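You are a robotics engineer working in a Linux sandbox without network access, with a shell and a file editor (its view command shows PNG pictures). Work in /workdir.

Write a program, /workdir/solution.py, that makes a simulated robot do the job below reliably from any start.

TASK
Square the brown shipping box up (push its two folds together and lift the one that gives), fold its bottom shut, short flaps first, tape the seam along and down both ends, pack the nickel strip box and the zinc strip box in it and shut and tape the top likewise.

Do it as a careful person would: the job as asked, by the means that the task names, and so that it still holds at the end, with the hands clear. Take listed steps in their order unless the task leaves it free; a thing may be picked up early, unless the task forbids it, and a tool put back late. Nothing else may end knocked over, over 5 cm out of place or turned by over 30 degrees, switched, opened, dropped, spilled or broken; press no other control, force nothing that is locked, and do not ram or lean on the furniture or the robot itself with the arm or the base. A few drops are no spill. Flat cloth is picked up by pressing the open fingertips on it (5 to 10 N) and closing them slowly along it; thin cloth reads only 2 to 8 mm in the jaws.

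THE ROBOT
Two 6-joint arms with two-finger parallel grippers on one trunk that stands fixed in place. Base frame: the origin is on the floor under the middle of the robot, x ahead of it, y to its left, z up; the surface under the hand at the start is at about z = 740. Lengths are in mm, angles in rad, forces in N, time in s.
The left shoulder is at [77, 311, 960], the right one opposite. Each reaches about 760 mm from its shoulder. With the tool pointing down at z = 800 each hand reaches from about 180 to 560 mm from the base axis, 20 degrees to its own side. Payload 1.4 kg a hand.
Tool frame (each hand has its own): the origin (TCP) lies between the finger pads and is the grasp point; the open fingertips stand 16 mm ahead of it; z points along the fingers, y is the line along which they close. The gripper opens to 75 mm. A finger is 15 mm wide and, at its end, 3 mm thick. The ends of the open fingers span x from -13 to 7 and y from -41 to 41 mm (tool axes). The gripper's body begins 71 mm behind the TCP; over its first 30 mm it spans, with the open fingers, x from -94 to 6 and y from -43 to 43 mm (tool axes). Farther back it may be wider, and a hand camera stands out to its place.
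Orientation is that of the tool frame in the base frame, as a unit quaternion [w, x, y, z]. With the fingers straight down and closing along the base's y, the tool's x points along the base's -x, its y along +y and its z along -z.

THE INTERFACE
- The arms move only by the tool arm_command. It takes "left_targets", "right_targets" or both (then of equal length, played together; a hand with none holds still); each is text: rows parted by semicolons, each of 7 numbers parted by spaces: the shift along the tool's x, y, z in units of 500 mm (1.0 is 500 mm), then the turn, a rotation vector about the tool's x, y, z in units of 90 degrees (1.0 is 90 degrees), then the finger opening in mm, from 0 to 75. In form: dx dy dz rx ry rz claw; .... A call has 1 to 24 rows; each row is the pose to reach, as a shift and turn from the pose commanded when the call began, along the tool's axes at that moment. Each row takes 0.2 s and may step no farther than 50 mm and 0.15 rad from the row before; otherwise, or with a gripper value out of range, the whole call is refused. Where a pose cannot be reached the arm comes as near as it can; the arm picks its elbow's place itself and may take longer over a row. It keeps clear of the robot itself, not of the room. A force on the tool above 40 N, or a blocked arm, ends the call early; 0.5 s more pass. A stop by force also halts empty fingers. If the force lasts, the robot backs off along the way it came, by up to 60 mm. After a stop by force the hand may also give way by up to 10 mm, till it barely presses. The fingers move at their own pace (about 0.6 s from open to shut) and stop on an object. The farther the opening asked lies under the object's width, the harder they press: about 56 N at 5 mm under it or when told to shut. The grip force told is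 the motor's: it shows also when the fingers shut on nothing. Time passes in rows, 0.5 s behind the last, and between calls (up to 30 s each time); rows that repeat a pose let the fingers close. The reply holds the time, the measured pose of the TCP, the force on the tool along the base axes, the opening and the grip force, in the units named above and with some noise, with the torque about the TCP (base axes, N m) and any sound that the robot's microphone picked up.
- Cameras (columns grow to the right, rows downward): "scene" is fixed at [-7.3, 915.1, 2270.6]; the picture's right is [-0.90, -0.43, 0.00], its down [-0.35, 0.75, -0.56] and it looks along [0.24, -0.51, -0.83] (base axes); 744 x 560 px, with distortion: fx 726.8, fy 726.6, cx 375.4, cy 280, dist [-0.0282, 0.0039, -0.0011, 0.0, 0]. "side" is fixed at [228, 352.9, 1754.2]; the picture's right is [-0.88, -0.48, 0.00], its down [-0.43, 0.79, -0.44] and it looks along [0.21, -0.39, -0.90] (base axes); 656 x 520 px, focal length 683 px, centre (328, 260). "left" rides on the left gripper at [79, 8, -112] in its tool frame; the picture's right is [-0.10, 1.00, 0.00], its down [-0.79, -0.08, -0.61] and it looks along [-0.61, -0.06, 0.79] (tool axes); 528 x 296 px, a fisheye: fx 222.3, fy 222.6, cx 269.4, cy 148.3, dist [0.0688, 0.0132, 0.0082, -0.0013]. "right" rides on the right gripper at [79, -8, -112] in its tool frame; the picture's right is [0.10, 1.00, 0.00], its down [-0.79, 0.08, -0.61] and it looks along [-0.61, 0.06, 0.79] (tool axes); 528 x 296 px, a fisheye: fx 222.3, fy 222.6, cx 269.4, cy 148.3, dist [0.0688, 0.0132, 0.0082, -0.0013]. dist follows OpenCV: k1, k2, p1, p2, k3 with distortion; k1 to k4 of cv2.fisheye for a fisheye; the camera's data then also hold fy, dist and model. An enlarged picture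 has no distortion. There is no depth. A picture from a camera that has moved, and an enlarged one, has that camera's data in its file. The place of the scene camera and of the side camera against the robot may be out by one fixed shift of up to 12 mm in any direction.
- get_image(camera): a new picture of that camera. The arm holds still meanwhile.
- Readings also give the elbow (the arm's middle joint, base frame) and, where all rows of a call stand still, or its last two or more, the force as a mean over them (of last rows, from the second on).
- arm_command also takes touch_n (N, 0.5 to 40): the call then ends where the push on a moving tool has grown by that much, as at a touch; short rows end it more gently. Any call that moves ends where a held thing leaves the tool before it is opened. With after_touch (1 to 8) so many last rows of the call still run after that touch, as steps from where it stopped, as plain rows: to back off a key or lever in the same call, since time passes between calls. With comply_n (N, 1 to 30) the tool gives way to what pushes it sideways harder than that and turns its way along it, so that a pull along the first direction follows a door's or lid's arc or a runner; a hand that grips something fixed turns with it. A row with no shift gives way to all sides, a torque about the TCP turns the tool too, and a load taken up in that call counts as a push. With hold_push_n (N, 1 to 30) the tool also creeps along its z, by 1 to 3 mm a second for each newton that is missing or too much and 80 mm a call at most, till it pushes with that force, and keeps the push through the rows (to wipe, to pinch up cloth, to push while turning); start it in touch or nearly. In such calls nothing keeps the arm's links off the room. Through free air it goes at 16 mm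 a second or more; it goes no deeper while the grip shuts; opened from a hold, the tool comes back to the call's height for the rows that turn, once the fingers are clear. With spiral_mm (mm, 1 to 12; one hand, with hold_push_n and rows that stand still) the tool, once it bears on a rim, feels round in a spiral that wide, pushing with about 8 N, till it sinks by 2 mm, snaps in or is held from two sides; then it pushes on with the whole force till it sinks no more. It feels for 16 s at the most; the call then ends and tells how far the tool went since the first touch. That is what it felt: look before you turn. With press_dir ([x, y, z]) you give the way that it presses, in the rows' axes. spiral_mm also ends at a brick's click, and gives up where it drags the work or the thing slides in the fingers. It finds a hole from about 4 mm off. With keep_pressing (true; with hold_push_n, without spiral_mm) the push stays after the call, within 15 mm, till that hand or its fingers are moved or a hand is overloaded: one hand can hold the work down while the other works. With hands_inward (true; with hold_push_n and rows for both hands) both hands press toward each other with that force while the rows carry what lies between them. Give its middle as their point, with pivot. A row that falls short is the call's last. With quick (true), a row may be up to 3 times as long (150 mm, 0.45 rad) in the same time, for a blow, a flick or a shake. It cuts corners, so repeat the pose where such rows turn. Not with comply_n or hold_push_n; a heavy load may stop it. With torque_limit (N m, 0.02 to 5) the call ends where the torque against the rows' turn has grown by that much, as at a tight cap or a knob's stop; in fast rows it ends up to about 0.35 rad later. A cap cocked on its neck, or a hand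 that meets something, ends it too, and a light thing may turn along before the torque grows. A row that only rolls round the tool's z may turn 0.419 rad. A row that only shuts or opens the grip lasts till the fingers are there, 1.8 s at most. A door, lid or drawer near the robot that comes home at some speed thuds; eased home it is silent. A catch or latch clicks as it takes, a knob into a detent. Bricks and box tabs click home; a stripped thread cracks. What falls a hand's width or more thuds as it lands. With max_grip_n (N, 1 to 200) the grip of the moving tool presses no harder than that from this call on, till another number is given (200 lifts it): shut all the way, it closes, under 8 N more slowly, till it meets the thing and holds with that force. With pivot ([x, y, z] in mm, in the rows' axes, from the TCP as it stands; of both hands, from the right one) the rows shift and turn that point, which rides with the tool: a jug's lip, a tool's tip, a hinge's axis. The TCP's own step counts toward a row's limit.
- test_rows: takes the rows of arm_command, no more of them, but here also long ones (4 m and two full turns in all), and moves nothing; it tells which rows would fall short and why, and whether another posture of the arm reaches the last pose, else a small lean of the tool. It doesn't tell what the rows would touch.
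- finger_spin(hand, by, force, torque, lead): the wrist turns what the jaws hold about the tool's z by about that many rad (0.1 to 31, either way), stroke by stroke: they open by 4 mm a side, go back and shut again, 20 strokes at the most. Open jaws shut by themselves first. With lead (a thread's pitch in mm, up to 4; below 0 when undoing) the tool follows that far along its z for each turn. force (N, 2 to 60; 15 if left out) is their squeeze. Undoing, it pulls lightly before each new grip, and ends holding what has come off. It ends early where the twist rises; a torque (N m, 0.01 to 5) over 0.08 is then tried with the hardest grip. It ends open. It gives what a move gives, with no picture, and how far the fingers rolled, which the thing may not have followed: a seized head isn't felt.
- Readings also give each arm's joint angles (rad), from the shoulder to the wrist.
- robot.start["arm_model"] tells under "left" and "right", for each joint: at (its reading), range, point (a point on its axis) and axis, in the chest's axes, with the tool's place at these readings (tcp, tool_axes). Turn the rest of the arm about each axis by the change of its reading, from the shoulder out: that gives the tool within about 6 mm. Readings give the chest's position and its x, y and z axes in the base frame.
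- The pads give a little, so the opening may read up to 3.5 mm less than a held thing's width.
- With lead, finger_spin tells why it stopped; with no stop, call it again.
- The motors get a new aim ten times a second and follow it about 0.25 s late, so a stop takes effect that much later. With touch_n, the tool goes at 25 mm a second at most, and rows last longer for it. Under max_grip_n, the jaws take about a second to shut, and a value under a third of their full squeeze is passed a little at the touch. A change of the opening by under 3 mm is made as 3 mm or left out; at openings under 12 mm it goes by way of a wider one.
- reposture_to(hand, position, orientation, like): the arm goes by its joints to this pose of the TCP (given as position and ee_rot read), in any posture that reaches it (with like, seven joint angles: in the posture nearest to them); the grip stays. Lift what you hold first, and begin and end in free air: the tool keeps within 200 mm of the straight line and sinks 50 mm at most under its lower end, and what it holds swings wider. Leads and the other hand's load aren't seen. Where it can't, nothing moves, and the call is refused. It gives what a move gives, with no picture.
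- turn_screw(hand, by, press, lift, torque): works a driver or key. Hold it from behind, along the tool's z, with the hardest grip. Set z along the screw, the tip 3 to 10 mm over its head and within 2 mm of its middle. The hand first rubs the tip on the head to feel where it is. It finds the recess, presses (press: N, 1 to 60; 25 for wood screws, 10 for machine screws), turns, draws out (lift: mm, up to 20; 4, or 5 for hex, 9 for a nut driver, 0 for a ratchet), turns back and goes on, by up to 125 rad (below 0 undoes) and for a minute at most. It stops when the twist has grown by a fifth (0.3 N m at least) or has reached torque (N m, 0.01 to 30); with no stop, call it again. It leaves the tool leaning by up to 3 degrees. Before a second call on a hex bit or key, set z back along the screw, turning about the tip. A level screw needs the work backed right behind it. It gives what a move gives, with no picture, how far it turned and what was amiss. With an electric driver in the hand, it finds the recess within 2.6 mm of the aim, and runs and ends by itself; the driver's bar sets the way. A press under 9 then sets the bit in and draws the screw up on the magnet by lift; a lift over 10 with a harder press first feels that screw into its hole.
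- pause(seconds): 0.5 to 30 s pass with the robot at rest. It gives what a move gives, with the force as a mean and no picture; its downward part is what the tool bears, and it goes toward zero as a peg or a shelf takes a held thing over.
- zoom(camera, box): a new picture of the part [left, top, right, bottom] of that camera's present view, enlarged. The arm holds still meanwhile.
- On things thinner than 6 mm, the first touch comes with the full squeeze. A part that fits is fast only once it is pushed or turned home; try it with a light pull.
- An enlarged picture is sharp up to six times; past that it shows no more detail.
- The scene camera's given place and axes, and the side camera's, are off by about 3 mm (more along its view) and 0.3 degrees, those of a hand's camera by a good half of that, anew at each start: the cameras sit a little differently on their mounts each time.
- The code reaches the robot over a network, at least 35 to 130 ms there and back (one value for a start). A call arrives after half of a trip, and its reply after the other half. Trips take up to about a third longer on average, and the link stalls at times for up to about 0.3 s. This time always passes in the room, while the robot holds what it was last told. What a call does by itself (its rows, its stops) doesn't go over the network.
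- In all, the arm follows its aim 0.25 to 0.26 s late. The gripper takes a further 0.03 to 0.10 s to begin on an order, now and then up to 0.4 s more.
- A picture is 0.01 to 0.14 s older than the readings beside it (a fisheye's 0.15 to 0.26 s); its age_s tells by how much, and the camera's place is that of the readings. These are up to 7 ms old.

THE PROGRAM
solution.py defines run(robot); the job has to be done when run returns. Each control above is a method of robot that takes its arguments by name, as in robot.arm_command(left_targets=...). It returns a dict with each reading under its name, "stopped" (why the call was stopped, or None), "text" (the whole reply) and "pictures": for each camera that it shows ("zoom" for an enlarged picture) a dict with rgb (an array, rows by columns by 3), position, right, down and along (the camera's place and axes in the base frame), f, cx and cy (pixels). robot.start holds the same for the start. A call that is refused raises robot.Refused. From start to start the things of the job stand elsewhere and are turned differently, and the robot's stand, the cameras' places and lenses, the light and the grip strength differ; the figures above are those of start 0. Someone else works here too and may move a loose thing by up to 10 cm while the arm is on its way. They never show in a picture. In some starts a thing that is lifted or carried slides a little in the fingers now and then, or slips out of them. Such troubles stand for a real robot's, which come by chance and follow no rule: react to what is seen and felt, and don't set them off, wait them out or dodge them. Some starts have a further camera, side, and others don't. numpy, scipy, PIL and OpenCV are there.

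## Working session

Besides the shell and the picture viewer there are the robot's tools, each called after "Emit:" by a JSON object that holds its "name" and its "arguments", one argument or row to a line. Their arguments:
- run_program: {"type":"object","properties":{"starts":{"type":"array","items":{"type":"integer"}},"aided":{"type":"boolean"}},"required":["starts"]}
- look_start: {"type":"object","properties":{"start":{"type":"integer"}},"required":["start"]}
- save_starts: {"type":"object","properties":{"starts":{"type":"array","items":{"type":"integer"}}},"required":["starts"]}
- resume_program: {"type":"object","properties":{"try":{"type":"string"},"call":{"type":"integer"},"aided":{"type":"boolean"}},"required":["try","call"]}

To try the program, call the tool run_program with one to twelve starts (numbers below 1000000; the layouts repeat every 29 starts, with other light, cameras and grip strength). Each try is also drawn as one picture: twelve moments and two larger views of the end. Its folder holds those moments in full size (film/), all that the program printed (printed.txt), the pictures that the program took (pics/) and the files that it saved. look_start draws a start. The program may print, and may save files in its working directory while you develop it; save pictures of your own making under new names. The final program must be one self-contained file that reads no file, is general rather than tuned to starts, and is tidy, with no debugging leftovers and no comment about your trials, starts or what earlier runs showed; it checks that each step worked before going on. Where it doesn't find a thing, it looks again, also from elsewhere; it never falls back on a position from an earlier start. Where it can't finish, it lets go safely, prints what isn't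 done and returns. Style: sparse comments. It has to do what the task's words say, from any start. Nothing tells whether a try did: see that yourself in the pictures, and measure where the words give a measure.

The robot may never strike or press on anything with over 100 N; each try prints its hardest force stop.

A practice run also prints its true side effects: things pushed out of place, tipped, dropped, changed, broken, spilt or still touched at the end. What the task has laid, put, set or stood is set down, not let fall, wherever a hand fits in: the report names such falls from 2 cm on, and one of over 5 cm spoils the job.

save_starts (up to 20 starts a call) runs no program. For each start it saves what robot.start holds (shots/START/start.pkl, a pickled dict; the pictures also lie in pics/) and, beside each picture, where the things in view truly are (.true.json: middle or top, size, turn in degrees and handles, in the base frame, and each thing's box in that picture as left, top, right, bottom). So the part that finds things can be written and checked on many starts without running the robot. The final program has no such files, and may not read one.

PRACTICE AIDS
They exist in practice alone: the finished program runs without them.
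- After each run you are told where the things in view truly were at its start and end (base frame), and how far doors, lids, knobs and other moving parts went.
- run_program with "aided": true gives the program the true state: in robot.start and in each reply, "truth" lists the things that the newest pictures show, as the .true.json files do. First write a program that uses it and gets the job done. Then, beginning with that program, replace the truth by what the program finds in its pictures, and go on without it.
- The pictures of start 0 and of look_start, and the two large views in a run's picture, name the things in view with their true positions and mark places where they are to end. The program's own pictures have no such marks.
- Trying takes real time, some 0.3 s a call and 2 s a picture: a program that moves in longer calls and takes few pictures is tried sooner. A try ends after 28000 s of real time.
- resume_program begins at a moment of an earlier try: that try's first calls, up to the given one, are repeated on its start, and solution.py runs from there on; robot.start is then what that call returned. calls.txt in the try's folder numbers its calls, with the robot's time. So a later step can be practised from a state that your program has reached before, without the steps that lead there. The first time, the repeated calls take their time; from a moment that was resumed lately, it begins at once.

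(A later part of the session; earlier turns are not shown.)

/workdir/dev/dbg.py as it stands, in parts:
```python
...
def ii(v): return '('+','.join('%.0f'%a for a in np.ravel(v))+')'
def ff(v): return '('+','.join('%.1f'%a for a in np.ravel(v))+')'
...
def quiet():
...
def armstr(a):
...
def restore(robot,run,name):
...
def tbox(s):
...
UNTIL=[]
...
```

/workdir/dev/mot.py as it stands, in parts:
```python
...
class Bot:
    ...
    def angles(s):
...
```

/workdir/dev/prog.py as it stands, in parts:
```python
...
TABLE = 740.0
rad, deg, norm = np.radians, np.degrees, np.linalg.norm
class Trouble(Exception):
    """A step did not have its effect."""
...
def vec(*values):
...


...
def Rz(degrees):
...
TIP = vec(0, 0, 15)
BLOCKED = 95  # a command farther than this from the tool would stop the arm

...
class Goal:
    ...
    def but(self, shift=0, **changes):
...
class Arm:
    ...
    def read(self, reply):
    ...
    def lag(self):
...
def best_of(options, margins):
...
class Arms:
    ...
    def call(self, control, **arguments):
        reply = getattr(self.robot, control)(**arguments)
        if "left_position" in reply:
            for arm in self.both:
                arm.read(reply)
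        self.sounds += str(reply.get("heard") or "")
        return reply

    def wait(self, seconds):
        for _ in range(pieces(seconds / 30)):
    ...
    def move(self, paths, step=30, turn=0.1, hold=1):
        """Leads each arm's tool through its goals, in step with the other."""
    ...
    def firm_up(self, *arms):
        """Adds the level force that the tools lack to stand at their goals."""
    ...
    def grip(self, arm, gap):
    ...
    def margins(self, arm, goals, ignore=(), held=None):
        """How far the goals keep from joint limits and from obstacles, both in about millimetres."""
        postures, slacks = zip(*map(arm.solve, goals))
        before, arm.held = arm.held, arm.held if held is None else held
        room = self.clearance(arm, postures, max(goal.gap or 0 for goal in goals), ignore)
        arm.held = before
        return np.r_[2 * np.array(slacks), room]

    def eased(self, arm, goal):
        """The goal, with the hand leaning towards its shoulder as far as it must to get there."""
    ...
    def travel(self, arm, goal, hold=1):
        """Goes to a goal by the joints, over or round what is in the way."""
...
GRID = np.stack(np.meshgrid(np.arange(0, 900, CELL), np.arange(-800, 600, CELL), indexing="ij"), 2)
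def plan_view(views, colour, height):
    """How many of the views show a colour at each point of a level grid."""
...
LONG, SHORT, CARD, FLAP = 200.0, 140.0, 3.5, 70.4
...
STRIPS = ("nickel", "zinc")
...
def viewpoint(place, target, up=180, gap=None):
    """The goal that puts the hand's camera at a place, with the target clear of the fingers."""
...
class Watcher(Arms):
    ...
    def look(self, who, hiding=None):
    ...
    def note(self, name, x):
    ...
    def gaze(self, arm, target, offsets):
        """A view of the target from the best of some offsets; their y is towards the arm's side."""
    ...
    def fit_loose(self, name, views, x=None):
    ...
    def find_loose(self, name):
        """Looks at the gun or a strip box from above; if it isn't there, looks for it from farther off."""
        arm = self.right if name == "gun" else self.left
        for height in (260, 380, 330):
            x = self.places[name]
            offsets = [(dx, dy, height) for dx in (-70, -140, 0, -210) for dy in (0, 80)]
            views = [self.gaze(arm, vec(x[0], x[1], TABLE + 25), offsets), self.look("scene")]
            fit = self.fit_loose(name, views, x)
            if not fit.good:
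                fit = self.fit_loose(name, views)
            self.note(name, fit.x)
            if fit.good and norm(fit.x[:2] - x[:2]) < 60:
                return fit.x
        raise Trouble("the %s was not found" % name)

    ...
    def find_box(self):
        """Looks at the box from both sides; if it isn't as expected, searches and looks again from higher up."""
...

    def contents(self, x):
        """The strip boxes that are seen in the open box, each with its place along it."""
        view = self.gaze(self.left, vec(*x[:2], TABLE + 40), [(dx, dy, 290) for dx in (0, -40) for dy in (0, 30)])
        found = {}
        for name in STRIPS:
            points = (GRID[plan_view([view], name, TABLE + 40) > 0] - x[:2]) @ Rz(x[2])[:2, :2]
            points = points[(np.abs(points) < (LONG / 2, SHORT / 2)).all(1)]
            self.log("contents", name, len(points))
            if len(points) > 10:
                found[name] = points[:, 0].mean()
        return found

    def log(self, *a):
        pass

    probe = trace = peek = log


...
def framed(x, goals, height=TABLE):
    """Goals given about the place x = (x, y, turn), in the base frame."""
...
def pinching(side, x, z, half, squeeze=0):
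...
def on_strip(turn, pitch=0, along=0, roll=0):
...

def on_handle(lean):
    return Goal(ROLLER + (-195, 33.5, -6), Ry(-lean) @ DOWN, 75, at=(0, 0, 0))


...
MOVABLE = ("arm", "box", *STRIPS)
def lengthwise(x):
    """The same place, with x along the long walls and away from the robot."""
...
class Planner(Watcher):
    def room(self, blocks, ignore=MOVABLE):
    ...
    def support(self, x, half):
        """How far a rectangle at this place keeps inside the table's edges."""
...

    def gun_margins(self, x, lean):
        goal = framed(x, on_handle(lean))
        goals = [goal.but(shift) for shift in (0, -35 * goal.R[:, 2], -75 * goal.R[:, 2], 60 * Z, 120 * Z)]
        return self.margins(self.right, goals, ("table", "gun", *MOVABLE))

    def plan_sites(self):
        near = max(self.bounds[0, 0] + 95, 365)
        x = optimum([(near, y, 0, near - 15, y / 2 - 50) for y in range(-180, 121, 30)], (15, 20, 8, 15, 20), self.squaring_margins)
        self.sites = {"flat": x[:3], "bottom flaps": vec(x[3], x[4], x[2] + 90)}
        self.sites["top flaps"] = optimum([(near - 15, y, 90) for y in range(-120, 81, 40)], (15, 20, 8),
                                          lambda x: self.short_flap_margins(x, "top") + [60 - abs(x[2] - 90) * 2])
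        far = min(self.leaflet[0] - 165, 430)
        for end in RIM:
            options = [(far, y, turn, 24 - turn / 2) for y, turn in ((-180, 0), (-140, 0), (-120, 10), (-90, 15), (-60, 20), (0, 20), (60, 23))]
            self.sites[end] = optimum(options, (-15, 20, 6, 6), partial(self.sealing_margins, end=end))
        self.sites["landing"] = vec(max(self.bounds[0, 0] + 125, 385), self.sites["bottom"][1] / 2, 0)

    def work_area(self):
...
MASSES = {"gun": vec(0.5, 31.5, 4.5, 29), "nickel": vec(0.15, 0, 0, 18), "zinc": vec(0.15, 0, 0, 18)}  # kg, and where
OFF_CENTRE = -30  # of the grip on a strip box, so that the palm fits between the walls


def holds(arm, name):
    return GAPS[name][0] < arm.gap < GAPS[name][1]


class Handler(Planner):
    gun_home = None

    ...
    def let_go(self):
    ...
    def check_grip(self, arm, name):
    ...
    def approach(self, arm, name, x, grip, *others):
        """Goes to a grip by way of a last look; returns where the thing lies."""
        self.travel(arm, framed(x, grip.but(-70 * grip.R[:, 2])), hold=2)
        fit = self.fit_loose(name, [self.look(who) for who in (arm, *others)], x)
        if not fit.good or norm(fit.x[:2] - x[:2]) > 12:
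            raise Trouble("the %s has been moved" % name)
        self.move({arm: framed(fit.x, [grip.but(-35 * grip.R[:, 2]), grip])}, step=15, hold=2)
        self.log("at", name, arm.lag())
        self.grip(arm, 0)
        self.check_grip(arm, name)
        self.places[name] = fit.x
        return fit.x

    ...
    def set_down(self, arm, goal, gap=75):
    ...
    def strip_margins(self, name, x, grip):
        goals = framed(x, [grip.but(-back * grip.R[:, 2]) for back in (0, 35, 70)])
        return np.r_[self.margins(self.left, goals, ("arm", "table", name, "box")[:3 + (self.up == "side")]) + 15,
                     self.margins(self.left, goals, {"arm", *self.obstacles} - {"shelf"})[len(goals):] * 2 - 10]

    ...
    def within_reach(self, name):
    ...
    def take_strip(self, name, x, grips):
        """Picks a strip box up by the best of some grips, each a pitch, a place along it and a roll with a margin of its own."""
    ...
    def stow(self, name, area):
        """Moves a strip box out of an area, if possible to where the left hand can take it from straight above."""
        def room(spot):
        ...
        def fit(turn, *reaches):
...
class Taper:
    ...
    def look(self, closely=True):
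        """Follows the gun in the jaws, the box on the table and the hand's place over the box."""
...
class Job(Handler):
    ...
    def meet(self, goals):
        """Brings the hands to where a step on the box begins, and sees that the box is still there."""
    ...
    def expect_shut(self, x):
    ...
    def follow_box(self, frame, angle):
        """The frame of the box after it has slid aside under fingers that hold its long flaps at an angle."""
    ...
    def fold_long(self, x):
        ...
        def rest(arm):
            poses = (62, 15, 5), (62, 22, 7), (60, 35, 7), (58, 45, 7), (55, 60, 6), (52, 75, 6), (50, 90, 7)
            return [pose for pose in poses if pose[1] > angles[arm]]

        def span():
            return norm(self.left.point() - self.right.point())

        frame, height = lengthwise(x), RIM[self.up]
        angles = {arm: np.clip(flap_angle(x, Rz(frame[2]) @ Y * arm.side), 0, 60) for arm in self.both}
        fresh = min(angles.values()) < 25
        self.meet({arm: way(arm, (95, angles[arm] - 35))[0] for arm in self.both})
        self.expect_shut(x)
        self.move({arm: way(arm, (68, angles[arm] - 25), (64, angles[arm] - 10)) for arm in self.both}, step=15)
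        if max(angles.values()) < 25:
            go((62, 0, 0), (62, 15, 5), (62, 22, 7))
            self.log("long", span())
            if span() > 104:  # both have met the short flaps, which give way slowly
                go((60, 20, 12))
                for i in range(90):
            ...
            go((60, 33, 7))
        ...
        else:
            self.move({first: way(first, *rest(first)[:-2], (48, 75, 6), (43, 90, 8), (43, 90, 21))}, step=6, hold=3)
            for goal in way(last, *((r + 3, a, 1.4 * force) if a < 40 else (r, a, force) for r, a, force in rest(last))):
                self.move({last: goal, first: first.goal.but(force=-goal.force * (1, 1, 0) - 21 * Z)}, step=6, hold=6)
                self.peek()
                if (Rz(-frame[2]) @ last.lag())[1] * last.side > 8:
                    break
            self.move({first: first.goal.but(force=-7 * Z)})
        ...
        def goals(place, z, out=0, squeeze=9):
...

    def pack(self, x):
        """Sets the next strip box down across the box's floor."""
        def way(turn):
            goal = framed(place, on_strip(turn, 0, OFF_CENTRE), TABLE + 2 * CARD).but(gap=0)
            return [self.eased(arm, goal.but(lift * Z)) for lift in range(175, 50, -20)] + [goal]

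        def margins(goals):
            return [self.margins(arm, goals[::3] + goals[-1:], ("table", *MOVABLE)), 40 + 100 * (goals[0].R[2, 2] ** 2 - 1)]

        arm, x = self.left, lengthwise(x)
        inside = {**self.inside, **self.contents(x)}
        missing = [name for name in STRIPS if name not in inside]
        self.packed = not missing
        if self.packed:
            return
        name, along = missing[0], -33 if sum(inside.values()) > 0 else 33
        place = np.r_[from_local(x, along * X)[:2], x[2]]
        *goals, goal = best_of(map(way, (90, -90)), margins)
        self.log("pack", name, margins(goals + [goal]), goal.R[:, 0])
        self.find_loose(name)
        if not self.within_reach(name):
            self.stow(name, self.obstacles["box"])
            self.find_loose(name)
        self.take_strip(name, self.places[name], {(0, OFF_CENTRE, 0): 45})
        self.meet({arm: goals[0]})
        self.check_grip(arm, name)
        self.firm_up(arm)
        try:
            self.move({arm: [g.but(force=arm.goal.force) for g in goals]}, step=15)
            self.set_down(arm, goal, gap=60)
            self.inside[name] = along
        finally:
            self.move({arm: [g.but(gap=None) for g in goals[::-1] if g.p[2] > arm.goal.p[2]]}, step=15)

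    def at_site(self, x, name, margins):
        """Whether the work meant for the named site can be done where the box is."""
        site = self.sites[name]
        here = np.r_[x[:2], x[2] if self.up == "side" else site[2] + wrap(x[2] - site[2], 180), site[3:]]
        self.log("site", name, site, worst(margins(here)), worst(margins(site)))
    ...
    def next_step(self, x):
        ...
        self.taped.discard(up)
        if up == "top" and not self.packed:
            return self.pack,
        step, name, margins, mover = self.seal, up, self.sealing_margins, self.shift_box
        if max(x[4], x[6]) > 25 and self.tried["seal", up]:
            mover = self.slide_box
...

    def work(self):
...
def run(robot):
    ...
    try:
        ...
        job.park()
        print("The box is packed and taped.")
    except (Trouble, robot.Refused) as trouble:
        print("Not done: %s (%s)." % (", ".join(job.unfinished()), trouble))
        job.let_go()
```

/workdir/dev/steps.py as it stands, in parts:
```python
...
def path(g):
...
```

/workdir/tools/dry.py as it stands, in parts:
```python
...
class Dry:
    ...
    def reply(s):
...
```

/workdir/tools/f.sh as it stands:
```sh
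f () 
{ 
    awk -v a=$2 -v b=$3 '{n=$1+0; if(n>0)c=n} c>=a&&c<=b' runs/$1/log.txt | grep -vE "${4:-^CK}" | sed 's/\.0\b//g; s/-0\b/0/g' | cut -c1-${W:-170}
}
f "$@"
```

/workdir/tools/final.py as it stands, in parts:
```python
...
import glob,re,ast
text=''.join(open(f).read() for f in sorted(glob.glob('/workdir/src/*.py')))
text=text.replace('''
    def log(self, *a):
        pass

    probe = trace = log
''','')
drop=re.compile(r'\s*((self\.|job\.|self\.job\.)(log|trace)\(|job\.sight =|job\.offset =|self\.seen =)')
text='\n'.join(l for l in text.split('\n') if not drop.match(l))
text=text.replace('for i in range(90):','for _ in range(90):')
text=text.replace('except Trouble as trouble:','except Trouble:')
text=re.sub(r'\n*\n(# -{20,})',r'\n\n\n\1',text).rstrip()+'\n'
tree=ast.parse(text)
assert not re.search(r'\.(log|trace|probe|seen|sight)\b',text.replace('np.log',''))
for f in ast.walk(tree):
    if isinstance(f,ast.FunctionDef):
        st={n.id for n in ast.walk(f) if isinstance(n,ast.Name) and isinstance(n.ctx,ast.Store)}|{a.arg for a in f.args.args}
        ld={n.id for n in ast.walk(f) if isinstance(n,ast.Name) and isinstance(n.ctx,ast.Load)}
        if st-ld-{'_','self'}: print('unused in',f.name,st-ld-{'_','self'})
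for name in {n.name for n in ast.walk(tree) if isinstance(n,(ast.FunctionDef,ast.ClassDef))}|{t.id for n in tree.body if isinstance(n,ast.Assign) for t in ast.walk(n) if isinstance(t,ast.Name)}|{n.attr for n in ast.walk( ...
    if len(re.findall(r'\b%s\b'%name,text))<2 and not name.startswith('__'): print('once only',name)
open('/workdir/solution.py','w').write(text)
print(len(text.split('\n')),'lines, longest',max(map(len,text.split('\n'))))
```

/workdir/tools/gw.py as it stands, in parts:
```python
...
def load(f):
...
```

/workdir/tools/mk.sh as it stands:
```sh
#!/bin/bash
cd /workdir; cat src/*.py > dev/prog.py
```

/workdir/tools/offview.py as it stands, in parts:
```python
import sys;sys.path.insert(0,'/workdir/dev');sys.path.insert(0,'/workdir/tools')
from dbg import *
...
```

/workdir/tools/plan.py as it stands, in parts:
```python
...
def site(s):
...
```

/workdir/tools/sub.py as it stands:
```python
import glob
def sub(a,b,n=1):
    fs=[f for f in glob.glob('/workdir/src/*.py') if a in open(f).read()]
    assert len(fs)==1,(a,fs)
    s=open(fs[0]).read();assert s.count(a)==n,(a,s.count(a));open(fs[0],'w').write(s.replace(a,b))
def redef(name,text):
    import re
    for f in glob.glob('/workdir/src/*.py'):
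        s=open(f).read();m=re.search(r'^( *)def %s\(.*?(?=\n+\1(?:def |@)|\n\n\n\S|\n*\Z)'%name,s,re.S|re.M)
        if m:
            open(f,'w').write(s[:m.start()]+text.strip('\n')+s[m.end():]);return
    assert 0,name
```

```bash
cd /workdir; cat > /tmp/e.py <<'E'
import sys;sys.path.insert(0,'/workdir/tools')
from sub import *
sub('BLOCKED = 95  #','BLOCKED = 89  #')
sub('''        self.move({arm: framed(fit.x, [grip.but(-35 * grip.R[:, 2]), grip])}, step=15, hold=2)
''','''        self.move({arm: framed(fit.x, grip.but(-35 * grip.R[:, 2]))}, step=15, hold=2)
        self.log("above", name, arm.lag())
        self.firm_up(arm)
        self.move({arm: framed(fit.x, grip).but(force=arm.goal.force)}, step=15, hold=2)
''')
sub('''        self.grip(arm, 0)
        self.check_grip(arm, name)
        self.places[name] = fit.x
''','''        self.move({arm: arm.goal.but(gap=0, force=0 * Z)}, hold=4)
        self.check_grip(arm, name)
        self.places[name] = fit.x
''')
sub('''OFF_CENTRE = -30  # of the grip on a strip box, so that the palm fits between the walls
''','')
sub('''def on_handle(lean):''','''OFF_CENTRE = -30  # of the grip on a strip box, so that the palm fits between the walls


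def packing(along, turn, height=0):
    """The hand that holds a strip box across the box's floor."""
    return framed((along, 0, 0), on_strip(turn, 0, OFF_CENTRE), 2 * CARD + height).but(gap=0)


def on_handle(lean):''')
sub('''    def gun_margins(self, x, lean):''','''    def packing_margins(self, x):
        goal = framed(lengthwise(x), [packing(33, turn) for turn in (90, -90)])
        return [self.support(x, (102, 72)) + 35, max(self.margins(self.left, [g], ("table", *MOVABLE)).min() for g in goal) + 22]

    def gun_margins(self, x, lean):'''.replace('goal = framed','goals = framed').replace('[g]','[goal]').replace('for g in goal)','for goal in goals)'))
sub('''        self.sites["landing"] = vec(max(self.bounds[0, 0] + 125, 385), self.sites["bottom"][1] / 2, 0)
''','''        options = [vec(max(self.bounds[0, 0] + 125, 385), self.sites["bottom"][1] / 2 + aside, 0) for aside in range(0, 91, 10)]
        self.sites["landing"] = max(options, key=lambda x: min(self.packing_margins(x)[1], 16))
''')
redef('contents','''
    def contents(self, x):
        """The strip boxes that are seen in the open box, each with its extent along it."""
        view = self.gaze(self.left, vec(*x[:2], TABLE + 40), [(dx, dy, 300) for dx in (0, -40, -75) for dy in (0, 30, 55)])
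        found = {}
        for name in STRIPS:
            points = (GRID[plan_view([view], name, TABLE + 40) > 0] - x[:2]) @ Rz(x[2])[:2, :2]
            points = points[(np.abs(points) < (LONG / 2, SHORT / 2)).all(1)]
            self.log("contents", name, len(points))
            if len(points) > 10:
                found[name] = np.percentile(points[:, 0], (4, 96))
        return found
''')
redef('pack','''
    def pack(self, x):
        """Sets the next strip box down across the box's floor, or on the first one if that leaves no room."""
        def way(turn):
            goal = framed(x, packing(along, turn, height))
            return [self.eased(arm, goal.but((lift - height) * Z)) for lift in range(175, height + 50, -20)] + [goal]

        def margins(goals):
            return [self.margins(arm, goals[::3] + goals[-1:], ("table", *MOVABLE)), 40 + 100 * (goals[0].R[2, 2] ** 2 - 1)]

        arm, x = self.left, lengthwise(x)
        inside = {**self.inside, **self.contents(x)}
        missing = [name for name in STRIPS if name not in inside]
        self.packed = not missing
        if self.packed:
            return
        name, along, height = missing[0], 33, 0
        for near, far in inside.values():
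            along = min(near - 36, -33) if near + far > 0 else max(far + 36, 33)
            if abs(along) > 50:
                along, height = (near + far) / 2, 36
        *goals, goal = best_of(map(way, (90, -90)), margins)
        self.log("pack", name, list(inside.values()), along, height, margins(goals + [goal]), goal.R[:, 0])
        self.find_loose(name)
        if not self.within_reach(name):
            self.stow(name, self.obstacles["box"])
            self.find_loose(name)
        self.take_strip(name, self.places[name], {(0, OFF_CENTRE, 0): 45})
        self.meet({arm: goals[0]})
        self.check_grip(arm, name)
        self.firm_up(arm)
        try:
            self.move({arm: [g.but(force=arm.goal.force) for g in goals]}, step=15)
            self.set_down(arm, goal, gap=60)
            self.inside[name] = along + vec(-26, 26)
        finally:
            self.move({arm: [g.but(gap=None) for g in goals[::-1] if g.p[2] > arm.goal.p[2]]}, step=15)
''')
sub('''        if up == "top" and not self.packed:
            return self.pack,
        step, name, margins, mover = self.seal, up, self.sealing_margins, self.shift_box
''','''        if up == "top" and not self.packed:
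            return (self.pack,) if self.at_site(x, "landing", self.packing_margins) else (self.shift_box, self.sites["landing"])
        step, name, margins, mover = self.seal, up, self.sealing_margins, self.shift_box
''')
E
python3 /tmp/e.py; tools/mk.sh; cat > /tmp/q.py <<'E'
import sys;sys.path.insert(0,'/workdir/tools')
from plan import *
for s in (25,22,0,7,2,19,1,20):
    j=site(s);T=pickle.load(open('/tmp/sites_%d.pkl'%s,'rb'));j.sites=T
    options = [vec(max(j.bounds[0, 0] + 125, 385), T["bottom"][1] / 2 + aside, 0) for aside in range(0, 91, 10)]
    L=max(options, key=lambda x: min(j.packing_margins(x)[1], 16))
    print(s,ii(T['landing']),ii(L),ii([j.packing_margins(o)[1] for o in options]),ii(j.packing_margins(L-(18,0,0))))
    for arm in j.both:
        print('   ',arm.name,ii(j.margins(arm,[framed(np.r_[p,0],pinching(arm.side,-8,0,73),z) for p,z in (((T['bottom'][0],L[1]),820),((T['bottom'][0],L[1]),935),(L[:2]-(52,0),935),(L[:2]+(10,0),820))],MOVABLE)))
E
python3 /tmp/q.py
```

```text
25 (445,-90,0) (445,-10,0) (-11,-4,-3,-1,0,3,9,15,21,27) (40,34)
    left (98,98,100,98,75,163,122,75)
    right (96,96,97,96,75,163,122,75)
22 (405,-84,0) (405,-54,0) (2,9,16,22,29,35,41,46,52,57) (40,34)
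    left (105,105,110,105,75,145,95,75)
    right (91,91,92,91,75,145,95,75)
0 (400,-84,0) (400,-64,0) (6,12,19,25,32,38,44,50,55,61) (40,30)
    left (106,106,112,107,75,145,92,75)
    right (90,90,91,90,75,145,92,75)
7 (400,-92,0) (400,-62,0) (0,7,14,20,27,33,39,45,51,56) (40,32)
    left (106,106,112,107,75,143,92,75)
    right (91,91,91,91,75,143,92,75)
2 (385,-88,0) (385,-78,0) (12,19,26,32,39,45,51,57,62,68) (70,30)
    left (109,107,110,110,75,141,85,75)
    right (89,89,89,89,75,141,85,75)
19 (385,-74,0) (385,-74,0) (22,28,35,41,47,53,59,64,70,75) (120,33)
    left (110,111,109,110,75,114,85,68)
    right (90,90,90,89,75,114,85,75)
1 (385,-61,0) (385,-61,0) (31,37,43,49,55,61,66,72,77,82) (140,42)
    left (108,108,106,108,75,121,85,75)
    right (91,91,92,91,73,121,85,73)
20 (385,-84,0) (385,-74,0) (15,22,29,35,41,47,53,59,65,70) (75,33)
    left (108,105,109,110,75,145,85,75)
    right (89,89,90,90,75,145,85,75)
```

```bash
cd /workdir; cat > /tmp/e.py <<'E'
import sys;sys.path.insert(0,'/workdir/tools')
from sub import *
sub('''        self.move({arm: arm.goal.but(gap=0, force=0 * Z)}, hold=4)
''','''        self.grip(arm, 0)
''')
sub('min(self.packing_margins(x)[1], 16)','min(self.packing_margins(x)[1], 8)')
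E
python3 /tmp/e.py; tools/mk.sh; cat > solution.py <<'E'
import sys;sys.path.insert(0,"/workdir/dev")
from dbg import *
def run(robot):
    quiet();j=restore(robot,'117_start141','447');j.n0=j.n;j.inside={};j.sites['landing']=vec(445,-30,0)
    x=j.find_box();a=j.left
    def show(t): print(j.n,t,ff(deg(a.joints)),armstr(a),tbox(j))
    j.gaze(a, vec(*x[:2], TABLE + 40), [(dx, dy, 290) for dx in (0, -40) for dy in (0, 30)]);show('gaze');j.look('scene');show('scene')
    z=j.places['zinc'];offsets = [(dx, dy, 260) for dx in (-70, -140, 0, -210) for dy in (0, 80)]
    goals = [viewpoint(vec(z[0],z[1],TABLE+25) + vec(x, y, h), vec(z[0],z[1],TABLE+25), 180 - turn) for x, y, h in offsets for turn in (0, 30, 60, -30)]
    j.travel(a,best_of(goals, lambda goal: np.minimum(j.margins(a, [goal]), 35)),hold=2);show('travelled')
    for i in range(3):
        v=j.look(a);show('look');j.fit_loose('zinc',[v],z);j.fit_loose('zinc',[v])
        j.wait(1)
    j.look('scene');show('scene')
    UNTIL[:]=['fold_short']
    try: j.work()
    except Stop: print('STOPPED')
E
```

```text
(no output)
```

Emit:
{"name": "resume_program", "arguments": {
  "try": "117_start141",
  "call": 447,
  "aided": true
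}}

```text
start 141: the program crashed; ended at 1666 s after 557 calls; force stops 2, the hardest at 40 N; side effects: none; picture: runs/118_start141/film.png
truly, at the start (base frame, mm): brown shipping box middle [431.0, -79.0, 742.0], turned -81.0 degrees; nickel strip box middle [421.0, 101.0, 758.0], turned -37.0 degrees; brown shipping box inside top [391.0, -85.0, 813.0], turned -81.0 degrees; zinc strip box middle [554.0, 59.0, 758.0], turned -63.0 degrees; red tape gun middle [548.0, -507.0, 769.0], turned 7.0 degrees; brown shipping box right bottom flap middle [380.0, -259.0, 744.0], turned to -0.0 degrees (shut 90.0, open 0.0); brown shipping box back bottom flap middle [371.0, -230.0, 751.0], turned to 0.0 degrees (shut 90.0, open 0.0); brown shipping box right wall middle [456.0, -248.0, 744.0], turned to 2.0 degrees (shut 90.0, open 0.0); brown shipping box back wall middle [452.0, -218.0, 751.0], turned to 178.0 degrees (shut 90.0, open 0.0); brown shipping box back top flap middle [532.0, -205.0, 751.0], turned to 0.0 degrees (shut 90.0, open 0.0)
truly, at the end (base frame, mm): brown shipping box middle [446.0, 34.0, 787.0], turned -1.0 degrees; nickel strip box middle [456.0, -18.0, 763.0], turned -91.0 degrees; brown shipping box inside top [445.0, -38.0, 748.0], turned -1.0 degrees; zinc strip box middle [444.0, -30.0, 799.0], turned -91.0 degrees; brown shipping box left top flap middle [344.0, -36.0, 865.0], turned to 1.0 degrees (shut 90.0, open 0.0); brown shipping box back top flap middle [445.0, -110.0, 869.0], turned to -0.9 degrees (shut 90.0, open 0.0); brown shipping box left wall middle [344.0, -36.0, 787.0], turned to 89.2 degrees (shut 90.0, open 0.0); brown shipping box back wall middle [445.0, -110.0, 788.0], turned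 to 90.8 degrees (shut 90.0, open 0.0); brown shipping box left bottom flap middle [379.0, -36.0, 746.0], turned to 89.7 degrees (shut 90.0, open 0.0); brown shipping box back bottom flap middle [445.0, -74.0, 742.0], turned to 89.9 degrees (shut 90.0, open 0.0); brown shipping box front top flap middle [446.0, 33.0, 869.0], turned to 1.2 degrees (shut 90.0, open 0.0); brown shipping box right top flap middle [547.0, -40.0, 865.0], turned to -0.0 degrees (shut 90.0, open 0.0); red tape gun middle [555.0, -506.0, 769.0], turned 7.0 degrees
truly, parts that move: brown shipping box right bottom flap turns from 90 (shut) to 0 (open) degrees: -0 at the start, -0 to 144 on the way, 89.6 at the end; brown shipping box back bottom flap turns from 90 (shut) to 0 (open) degrees: 0 at the start, -2.3 to 90.4 on the way, 89.9 at the end; brown shipping box right wall turns from 90 (shut) to 0 (open) degrees: 2 at the start, 2 to 135 on the way, 89.2 at the end; brown shipping box back wall turns from 90 (shut) to 0 (open) degrees: 178 at the start, 45 to 178 on the way, 90.8 at the end; brown shipping box back top flap turns from 90 (shut) to 0 (open) degrees: 0 at the start, -2.2 to 1.8 on the way, -0.9 at the end; brown shipping box front bottom flap turns from 90 (shut) to 0 (open) degrees: 0 at the start, -2.5 to 90.3 on the way, 89.9 at the end; brown shipping box left bottom flap turns from 90 (shut) to 0 (open) degrees: 0 at the start, 0 to 142.3 on the way, 89.7 at the end; brown shipping box left wall turns from 90 (shut) to 0 (open) degrees: 2 at the start, 2 to 135 on the way, 89.2 at the end
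Traceback (most recent call last):
  File "solution.py", line 16, in run
    try: j.work()
         ~~~~~~^^
  File "/workdir/dev/prog.py", line 2009, in work
    raise Trouble("a step keeps failing")
prog.Trouble: a step keeps failing
```

```bash
cd /workdir; tools/f.sh 118_start141 0 600 | cut -c1-190 | head -90
```

```text
456 box top (438.6,-77.2,-1.3,90.7,0.4,0.4,1.6,1.1) 0.94 257
     T front(437,-5,787) yaw -2 tilt 90 shear 89 B 90/90/90/90 T 1/0/0/0
  ! slack -12 left (399,-47,1070) (32,64,24,91,68,60)
458 gaze (31.1,62.5,23.6,75.2,66.6,64.9) L(401,-46,1057) e(3,1,-13) g60 T front(432,-31,788) yaw 4 tilt 90 shear 89 B 90/90/90/90 T 1/0/4/0
459 scene (31.1,62.5,23.6,75.2,66.6,64.9) L(401,-46,1057) e(3,1,-13) g60 T front(432,-33,788) yaw 5 tilt 90 shear 89 B 90/90/90/90 T 1/0/4/0
460 travelled (11.4,34.6,75.9,56.8,77.3,48.5) L(397,131,1021) e(2,1,-4) g60 T front(434,-35,787) yaw 4 tilt 90 shear 89 B 90/90/90/90 T 1/0/1/0
461 look (11.4,34.6,75.9,56.8,77.3,48.5) L(397,131,1021) e(2,1,-4) g60 T front(434,-35,787) yaw 4 tilt 90 shear 89 B 90/90/90/90 T 1/0/1/0
461 zinc (529.1,138.5,87.5) 0.17 12
461 zinc (506.9,138,90.6) 0.94 68
463 look (11.4,34.6,76.4,56.7,77.4,48.5) L(396,131,1019) e(1,1,-6) g60 T front(434,-35,787) yaw 4 tilt 90 shear 89 B 90/90/90/90 T 1/0/1/0
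463 zinc (531,135.3,90.9) 1.00 73
463 zinc (530.3,135.3,90.9) 1.00 73
465 look (11.4,34.6,76.4,56.7,77.4,48.5) L(396,131,1019) e(1,1,-6) g60 T front(434,-35,787) yaw 4 tilt 90 shear 89 B 90/90/90/90 T 1/0/1/0
465 zinc (531.1,135.1,90.8) 1.00 73
465 zinc (530.4,135.5,90.8) 1.00 73
467 scene (11.4,34.5,76.4,56.7,77.4,48.5) L(396,131,1020) e(1,1,-5) g60 T front(434,-35,787) yaw 4 tilt 90 shear 89 B 90/90/90/90 T 1/0/1/0
474 box top (441.5,-107.2,4.1,91,0.3,0.4,2.5,1.7) 0.95 262
     T front(434,-35,787) yaw 4 tilt 90 shear 89 B 90/90/90/90 T 1/0/1/0
474 site landing (445,-30,0) -23.6 23.3
474 STEP shift_box top
474 shift right [-1 0 0.00 15] 47.7
478 confirm (1.1,1.5,0.1) 0.82 [[117 135] [64 71] [20 39]]
490 box top (447,-38,0.4,90.6,1.1,0.8,2.4,1.1) 0.97 265
490 box top (446.2,-69.4,1.1,92.5,16.6,-1.1,0.7,-3.1) 0.31 86
     T front(446,34,787) yaw -1 tilt 90 shear 89 B 90/90/90/90 T 1/0/1/1
490 site landing (445,-30,0) 17.1 23.3
490 STEP pack top
492 contents nickel 31
492 contents zinc 0
492 pack zinc [(-17.3,33)] 7.8 36 [(7.9,9.1,7.2,156.7,162.2,150.1) 35.7] (0,1,0)
495 zinc (531.3,133.5,90.6) 0.68 101
495 take zinc 180 [0 -30 0] 38.1 45
497 zinc (527.9,134,90.3) 1.00 75
498 above zinc (-2.3,-1,0.9)
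500 at zinc (0.4,1.6,19)
501 TROUBLE the zinc is not in the left hand
Beginning anew: the zinc is not in the left hand.
509 box top (448.4,-36.2,0.2,90.7,1,0.7,2.1,0.8) 0.95 252
     T front(446,34,787) yaw -1 tilt 90 shear 89 B 90/90/90/90 T 1/0/1/1
509 site landing (445,-30,0) 17.2 23.3
509 STEP pack top
511 contents nickel 25
511 contents zinc 0
511 pack zinc [(-18.6,26.4)] 3.9 36 [(6.8,8.2,9.9,152.6,158.3,153.5) 36.4] (0,1,0)
514 zinc (538.3,120.7,91.8) 0.16 22
514 zinc (586.8,116.6,92.7) 0.51 62
517 zinc (586.6,117,92.5) 0.52 78
517 stow zinc (435,130,0) [81.5 189.3 59 45.2 45.1] [48.1 55.3 46.9 21.2 5]
517 take zinc 180 [10 -25 10] 32.5 45
519 zinc (583.6,115.2,92.4) 1.00 83
520 above zinc (-2,1.1,-1)
522 at zinc (6.8,-1.8,8.3)
530 down (-4,1.7,14.2) (0.4,0.1,0)
536 zinc (431.3,129.6,0.7) 0.68 102
536 take zinc 0 [0 -30 0] 44.2 45
538 zinc (433,129.3,-1.6) 1.00 75
539 above zinc (-2.7,-1.1,0.2)
541 at zinc (0.1,1.4,1.2)
548 confirm (-1.2,-2.9,0.5) 0.94 [[90 100] [109 112] [58 61]]
553 down (-3.3,2.4,8.3) (-1.1,0.8,0)
563 box top (448.1,-36.7,0.4,90.7,0.6,1,2.6,0.8) 0.97 272
     T front(446,34,787) yaw -1 tilt 90 shear 89 B 90/90/90/90 T 1/0/1/1
563 site landing (445,-30,0) 17 23.3
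563 STEP pack top
565 contents nickel 0
565 contents zinc 72
565 pack nickel [(-27.9,32.2)] 2.14 36 [(7.7,9.2,11,153.7,159.4,154.4) 36.4] (0,1,0)
568 nickel (412.3,131.5,0.3) 0.00 0
568 nickel (0,-230,0) 0.00 0
571 nickel (0,-230,0) 0.00 0
571 nickel (0,-230,0) 0.00 0
574 nickel (0,-230,0) 0.00 0
574 nickel (0,-230,0) 0.00 0
574 TROUBLE the nickel was not found
Beginning anew: the nickel was not found.
582 box top (447.3,-37.7,0.6,90.8,1,0.4,2.3,1) 0.97 276
     T front(446,34,787) yaw -1 tilt 90 shear 89 B 90/90/90/90 T 1/0/1/1
582 site landing (445,-30,0) 17 23.3
582 STEP pack top
584 contents nickel 0
584 contents zinc 73
584 pack nickel [(-22.7,33.2)] 5.2 36 [(9.5,7.3,9,158.8,157.8,152.1) 35.7] (0,1,0)
585 ** reach left row 11 (row 11: the arm would meet the other arm; short by 17 mm and 0.035 rad) [('(94,61,29,85,85,65)', 196, -20), ('(94,61,29,85,85,65)', 196, -20)]
586 ** reach left row 1 (row 1: the arm would meet the other arm; short by 38 mm and 0.07 rad) [('(94,61,29,85,85,65)', 196, -20), ('(94,61,29,85,85,65)', 196, -20)]
587 ** reach left row 1 (row 1: the arm would meet the other arm; short by 41 mm and 0.07 rad) [('(94,61,29,85,85,65)', 196, -20), ('(94,61,29,85,85,65)', 196, -20)]
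588 ** reach left row 1 (row 1: the arm would meet the other arm; short by 39 mm and 0.07 rad) [('(94,61,29,85,85,65)', 196, -20), ('(94,61,29,85,85,65)', 196, -20)]
589 anchor left (121.9,-9.4,19.3)
591 ** reach left row 1 (row 1: the arm would meet the other arm; short by 24 mm and 0.035 rad) [('(94,61,29,85,85,65)', 196, -20), ('(94,61,29,85,85,65)', 196, -20)]
592 ** reach left row 1 (row 1: the arm would meet the other arm; short by 27 mm and 0.052 rad) [('(94,61,29,85,85,65)', 196, -20), ('(94,61,29,85,85,65)', 196, -20)]
593 ** reach left row 1 (row 1: the arm would meet the other arm; short by 28 mm and 0.052 rad) [('(94,61,29,85,85,65)', 196, -20), ('(94,61,29,85,85,65)', 196, -20)]
```

```bash
cd /workdir; cat > /tmp/e.py <<'E'
import sys;sys.path.insert(0,'/workdir/tools')
from sub import *
sub('''        inside = {**self.inside, **self.contents(x)}
        missing = [name for name in STRIPS if name not in inside]
''','''        self.inside.update(self.contents(x))
        missing = [name for name in STRIPS if name not in self.inside]
''')
sub('for near, far in inside.values():','for near, far in self.inside.values():')
sub('list(inside.values()), along','list(self.inside.values()), along')
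sub('''            self.note(name, fit.x)
            if fit.good and norm''','''            if fit.matched > 20:
                self.note(name, fit.x)
            if fit.good and norm''')
E
python3 /tmp/e.py; tools/mk.sh; for s in 174 183; do n=$(grep -m1 "peek" runs/117_start$s/log.txt | cut -d' ' -f1); echo "== $s"; W=200 tools/f.sh 117_start$s $((n-22)) $((n+62)) "^CK|site|confirm" | head -42; done
```

```text
== 174
164 box bottom (428.9,-183.8,-4.5,87.9,1.2,78.2,0.5,84.1) 0.96 285
164 box bottom (406.8,-153.1,80.1,94.2,22.7,77.9,7.3,84.1) 0.37 118
     T front(433,-111,856) yaw 175 tilt 90 shear 88 B 86/86/0/0 T 0/0/0/1
164 STEP seal bottom
171 long 99.2
175 box bottom (425.4,-167.4,-4.9,88,25,78,43.4,78) 0.95 192
175 aside 16 83.6
179 peek L(425,-142,897) e(-7,-3,-8) g0 R(420,-214,961) e(-5,12,-5) g0 T front(436,-71,856) yaw 172 tilt 90 shear 89 B 90/90/90/4 T 0/0/2/0
182 peek L(424,-143,897) e(-9,-4,-9) g0 R(416,-205,955) e(-10,13,-9) g0 T front(436,-71,856) yaw 172 tilt 90 shear 89 B 90/90/90/11 T 0/0/2/0
185 peek L(424,-142,896) e(-8,-3,-9) g0 R(418,-205,943) e(-9,1,-12) g0 T front(436,-71,856) yaw 172 tilt 90 shear 89 B 90/90/90/14 T 0/0/2/-1
188 peek L(425,-140,896) e(-7,-1,-9) g0 R(420,-208,931) e(-8,-7,-15) g0 T front(437,-69,856) yaw 172 tilt 90 shear 89 B 90/90/90/12 T 0/0/3/-2
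191 peek L(425,-137,896) e(-7,2,-9) g0 R(422,-210,913) e(-6,-17,-19) g0 T front(437,-67,856) yaw 172 tilt 90 shear 89 B 90/90/90/7 T 0/0/5/-4
196 box bottom (424.9,-140.1,-7.4,87.2,90.8,78,89.6,73) 0.66 122
196 shut (-5.2,5.3,-6.4) (-4.2,-66.9,8.2)
196 TROUBLE the long flaps are not shut
Beginning anew: the long flaps are not shut.
205 box bottom (428.5,-137.4,-6.7,88.5,63.3,77.8,90,78) 0.75 211
205 box bottom (427.9,-137.6,-6.9,88.5,20.6,78,57.4,78) 0.90 253
205 box bottom (428.2,-139.6,-7.1,88.2,6,78,48.6,78) 0.91 269
     T front(436,-69,856) yaw 173 tilt 90 shear 88 B 88/86/53/4 T 0/0/2/0
205 STEP slide_box bottom
214 pinch 68.3 (428.1,-140.3,-7.1)
217 swing (427.2,-185.8,-5.3,820) 0.13 (-1.5,0.2,-7.1)
227 box bottom (430.4,-184.9,-4.4,89.1,4.6,78.4,52.4,78) 0.90 321
227 box bottom (430.6,-184.2,-4.4,89.2,4.8,78.5,52.3,78) 0.90 325
     T front(432,-113,856) yaw 176 tilt 90 shear 89 B 88/86/53/4 T 0/0/0/0
227 STEP seal bottom
237 peek L(424,-159,897) e(-8,-3,-8) g0 R(422,-239,963) e(-4,4,-3) g0 T front(433,-110,856) yaw 176 tilt 90 shear 89 B 90/90/90/16 T 0/0/3/0
240 peek L(423,-160,896) e(-9,-4,-9) g0 R(421,-227,959) e(-6,8,-5) g0 T front(433,-110,856) yaw 176 tilt 90 shear 89 B 90/90/90/27 T 0/0/3/0
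== 183
197 box bottom (426.2,-174,-4.3,87.6,-1.3,78.2,1.4,83.5) 0.92 334
197 box bottom (359.6,-115.1,67.2,85.5,-4.7,78,0.6,83.6) 0.02 9
     T front(430,-102,856) yaw 176 tilt 90 shear 88 B 85/87/0/0 T 0/0/0/1
197 STEP seal bottom
204 long 101.7
208 box bottom (426.2,-165.5,-2.7,87.3,21.7,78,42.2,78) 0.80 165
208 aside 8.4 86
212 peek L(425,-137,898) e(-4,-1,-7) g0 R(418,-205,942) e(-6,-1,-14) g0 T front(431,-73,854) yaw 177 tilt 89 shear 89 B 90/90/90/16 T 0/0/15/0
215 peek L(425,-136,897) e(-4,1,-8) g0 R(418,-208,930) e(-7,-9,-15) g0 T front(431,-72,854) yaw 177 tilt 89 shear 89 B 90/90/90/16 T 0/0/16/-1
220 box bottom (437.8,-151,-3.1,84.7,89.8,78.1,90,65.1) 0.38 74
220 shut (-2.4,32.8,-5.1) (-5.5,-38.9,26.9)
220 TROUBLE the long flaps are not shut
Beginning anew: the long flaps are not shut.
229 box bottom (429.9,-157.8,-2,87.2,90.8,79.1,75.5,78) 0.58 220
229 box bottom (429.6,-158.2,-1.6,86.7,17.3,79.1,56.6,78) 0.79 296
229 box bottom (429.4,-159,-1.3,86.5,8.6,78.8,48.6,78) 0.85 337
     T front(431,-80,856) yaw 177 tilt 90 shear 89 B 88/87/53/6 T 0/0/8/0
229 STEP seal bottom
239 peek L(423,-133,898) e(-8,-3,-7) g0 R(421,-209,961) e(-7,8,-5) g0 T front(431,-78,856) yaw 177 tilt 90 shear 89 B 90/90/90/13 T 0/0/10/0
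242 peek L(423,-133,898) e(-8,-3,-7) g0 R(420,-200,959) e(-9,10,-5) g0 T front(431,-78,856) yaw 177 tilt 90 shear 89 B 90/90/90/22 T 0/0/10/0
245 peek L(422,-132,898) e(-8,-2,-8) g0 R(421,-188,951) e(-8,9,-5) g0 T front(431,-78,856) yaw 177 tilt 90 shear 89 B 90/90/90/35 T 0/0/10/0
248 peek L(423,-132,898) e(-7,-2,-7) g0 R(422,-183,945) e(-7,9,0) g0 T front(431,-78,856) yaw 177 tilt 90 shear 89 B 90/90/90/43 T 0/0/10/0
251 peek L(424,-131,898) e(-7,-1,-7) g0 R(422,-176,934) e(-7,9,1) g0 T front(431,-78,856) yaw 177 tilt 90 shear 89 B 90/90/90/57 T 0/0/10/0
254 peek L(425,-131,898) e(-5,-1,-7) g0 R(422,-173,920) e(-7,9,2) g0 T front(431,-78,856) yaw 177 tilt 90 shear 89 B 90/90/90/71 T 0/0/10/0
257 peek L(425,-131,899) e(-5,-1,-6) g0 R(423,-174,903) e(-6,6,-2) g0 T front(431,-78,856) yaw 177 tilt 90 shear 89 B 90/90/90/90 T 0/0/10/0
262 box bottom (430,-154.8,-2.9,87.5,89.9,81.9,91.7,83.6) 0.69 111
262 shut (-3.8,23.2,-3.5) (-6,-18.9,0.1)
265 held (-69.7,-10.7,-4.2)
268 gun (469.1,-418.7,7) 0.99 223
271 gun (471,-417.5,6.9) 0.98 227
272 at gun (-1.5,0.8,-1.4)
  ! slack -1 right (571,-158,939) (0,48,26,86,34,93)
```

```bash
cd /workdir; cat > /tmp/e.py <<'E'
import sys;sys.path.insert(0,'/workdir/tools')
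from sub import *
sub('''        fresh = min(angles.values()) < 25
''','''        fresh, aside = min(angles.values()) < 25, 0
''')
sub('''            self.move({first: way(first, *rest(first)[:-2], (48, 75, 6), (43, 90, 8), (43, 90, 21))}, step=6, hold=3)
''','''            self.move({first: way(first, *rest(first)[:-2], (48, 75, 6), (43, 90, 8), (43, 90, 21))}, step=6, hold=3)
            if aside:
                self.wait(20)
                self.expect_shut(self.follow_box(frame, 45)[0])
                raise Trouble("the box has slid aside")
''')
sub('''                self.peek()
''','')
sub('probe = trace = peek = log','probe = trace = log')
E
python3 /tmp/e.py; tools/mk.sh; python3 tools/final.py; cp solution.py /tmp/clean.py
cat > tools/logged.py <<'E'
"""self-contained solution.py that keeps the log lines"""
import glob
t=''.join(open(f).read() for f in sorted(glob.glob('/workdir/src/*.py')))
t=t.replace('''    def log(self, *a):
        pass

    probe = trace = log
''','''    def log(self, *a):
        def text(v):
            if isinstance(v, (float, np.floating)):
                return "%.2f" % v if abs(v) < 3 else "%.1f" % v
            if isinstance(v, np.ndarray):
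                return "(" + ",".join("%.1f" % k for k in v.ravel()) + ")"
            return "[" + " ".join(map(text, v)) + "]" if isinstance(v, (list, tuple)) else str(v)
        with open("log.txt", "a") as f:
            print(self.n, *map(text, a), file=f)

    def probe(self, height):
        return "seen %.1f %s sight %.1f" % (self.seen[0], np.round(self.seen[1][[0, 2, 4, 5]]), self.sight[0])

    def trace(self, i, way, y, rips, pull, *_):
        self.tr = (self.tr if i % 6 else []) + ["%.0f/%.0f" % (way, y)]
        if i % 6 == 5:
            self.log(*self.tr, "P%d/%.1f" % (rips, pull), self.probe(0))
''')
t=t.replace('''        reply = getattr(self.robot, control)(**arguments)
''','''        reply = getattr(self.robot, control)(**arguments)
        self.n = getattr(self, "n", 0) + 1
        if reply.get("heard") not in (None, "", "rip") or reply.get("stopped"):
            self.log("**", reply.get("heard") or "", reply.get("stopped") or "")
        for key in reply:
            if "reach" in key:
                self.log("** reach", key, reply[key][:100])
''')
t=t.replace('''        print("The box is packed and taped.")''','''        print("The box is packed and taped.")
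        job.log("DONE")''').replace('''        job.let_go()''','''        job.log("FAILED", trouble)
        job.let_go()''')
open('/workdir/solution.py','w').write(t)
E
python3 tools/logged.py; python3 -c "import ast;ast.parse(open('/workdir/solution.py').read())"; mkdir -p old/c19a; cp src/*.py old/c19a/; grep -n "log.txt" solution.py
```

```text
1992 lines, longest 144
962:        with open("log.txt", "a") as f:
```

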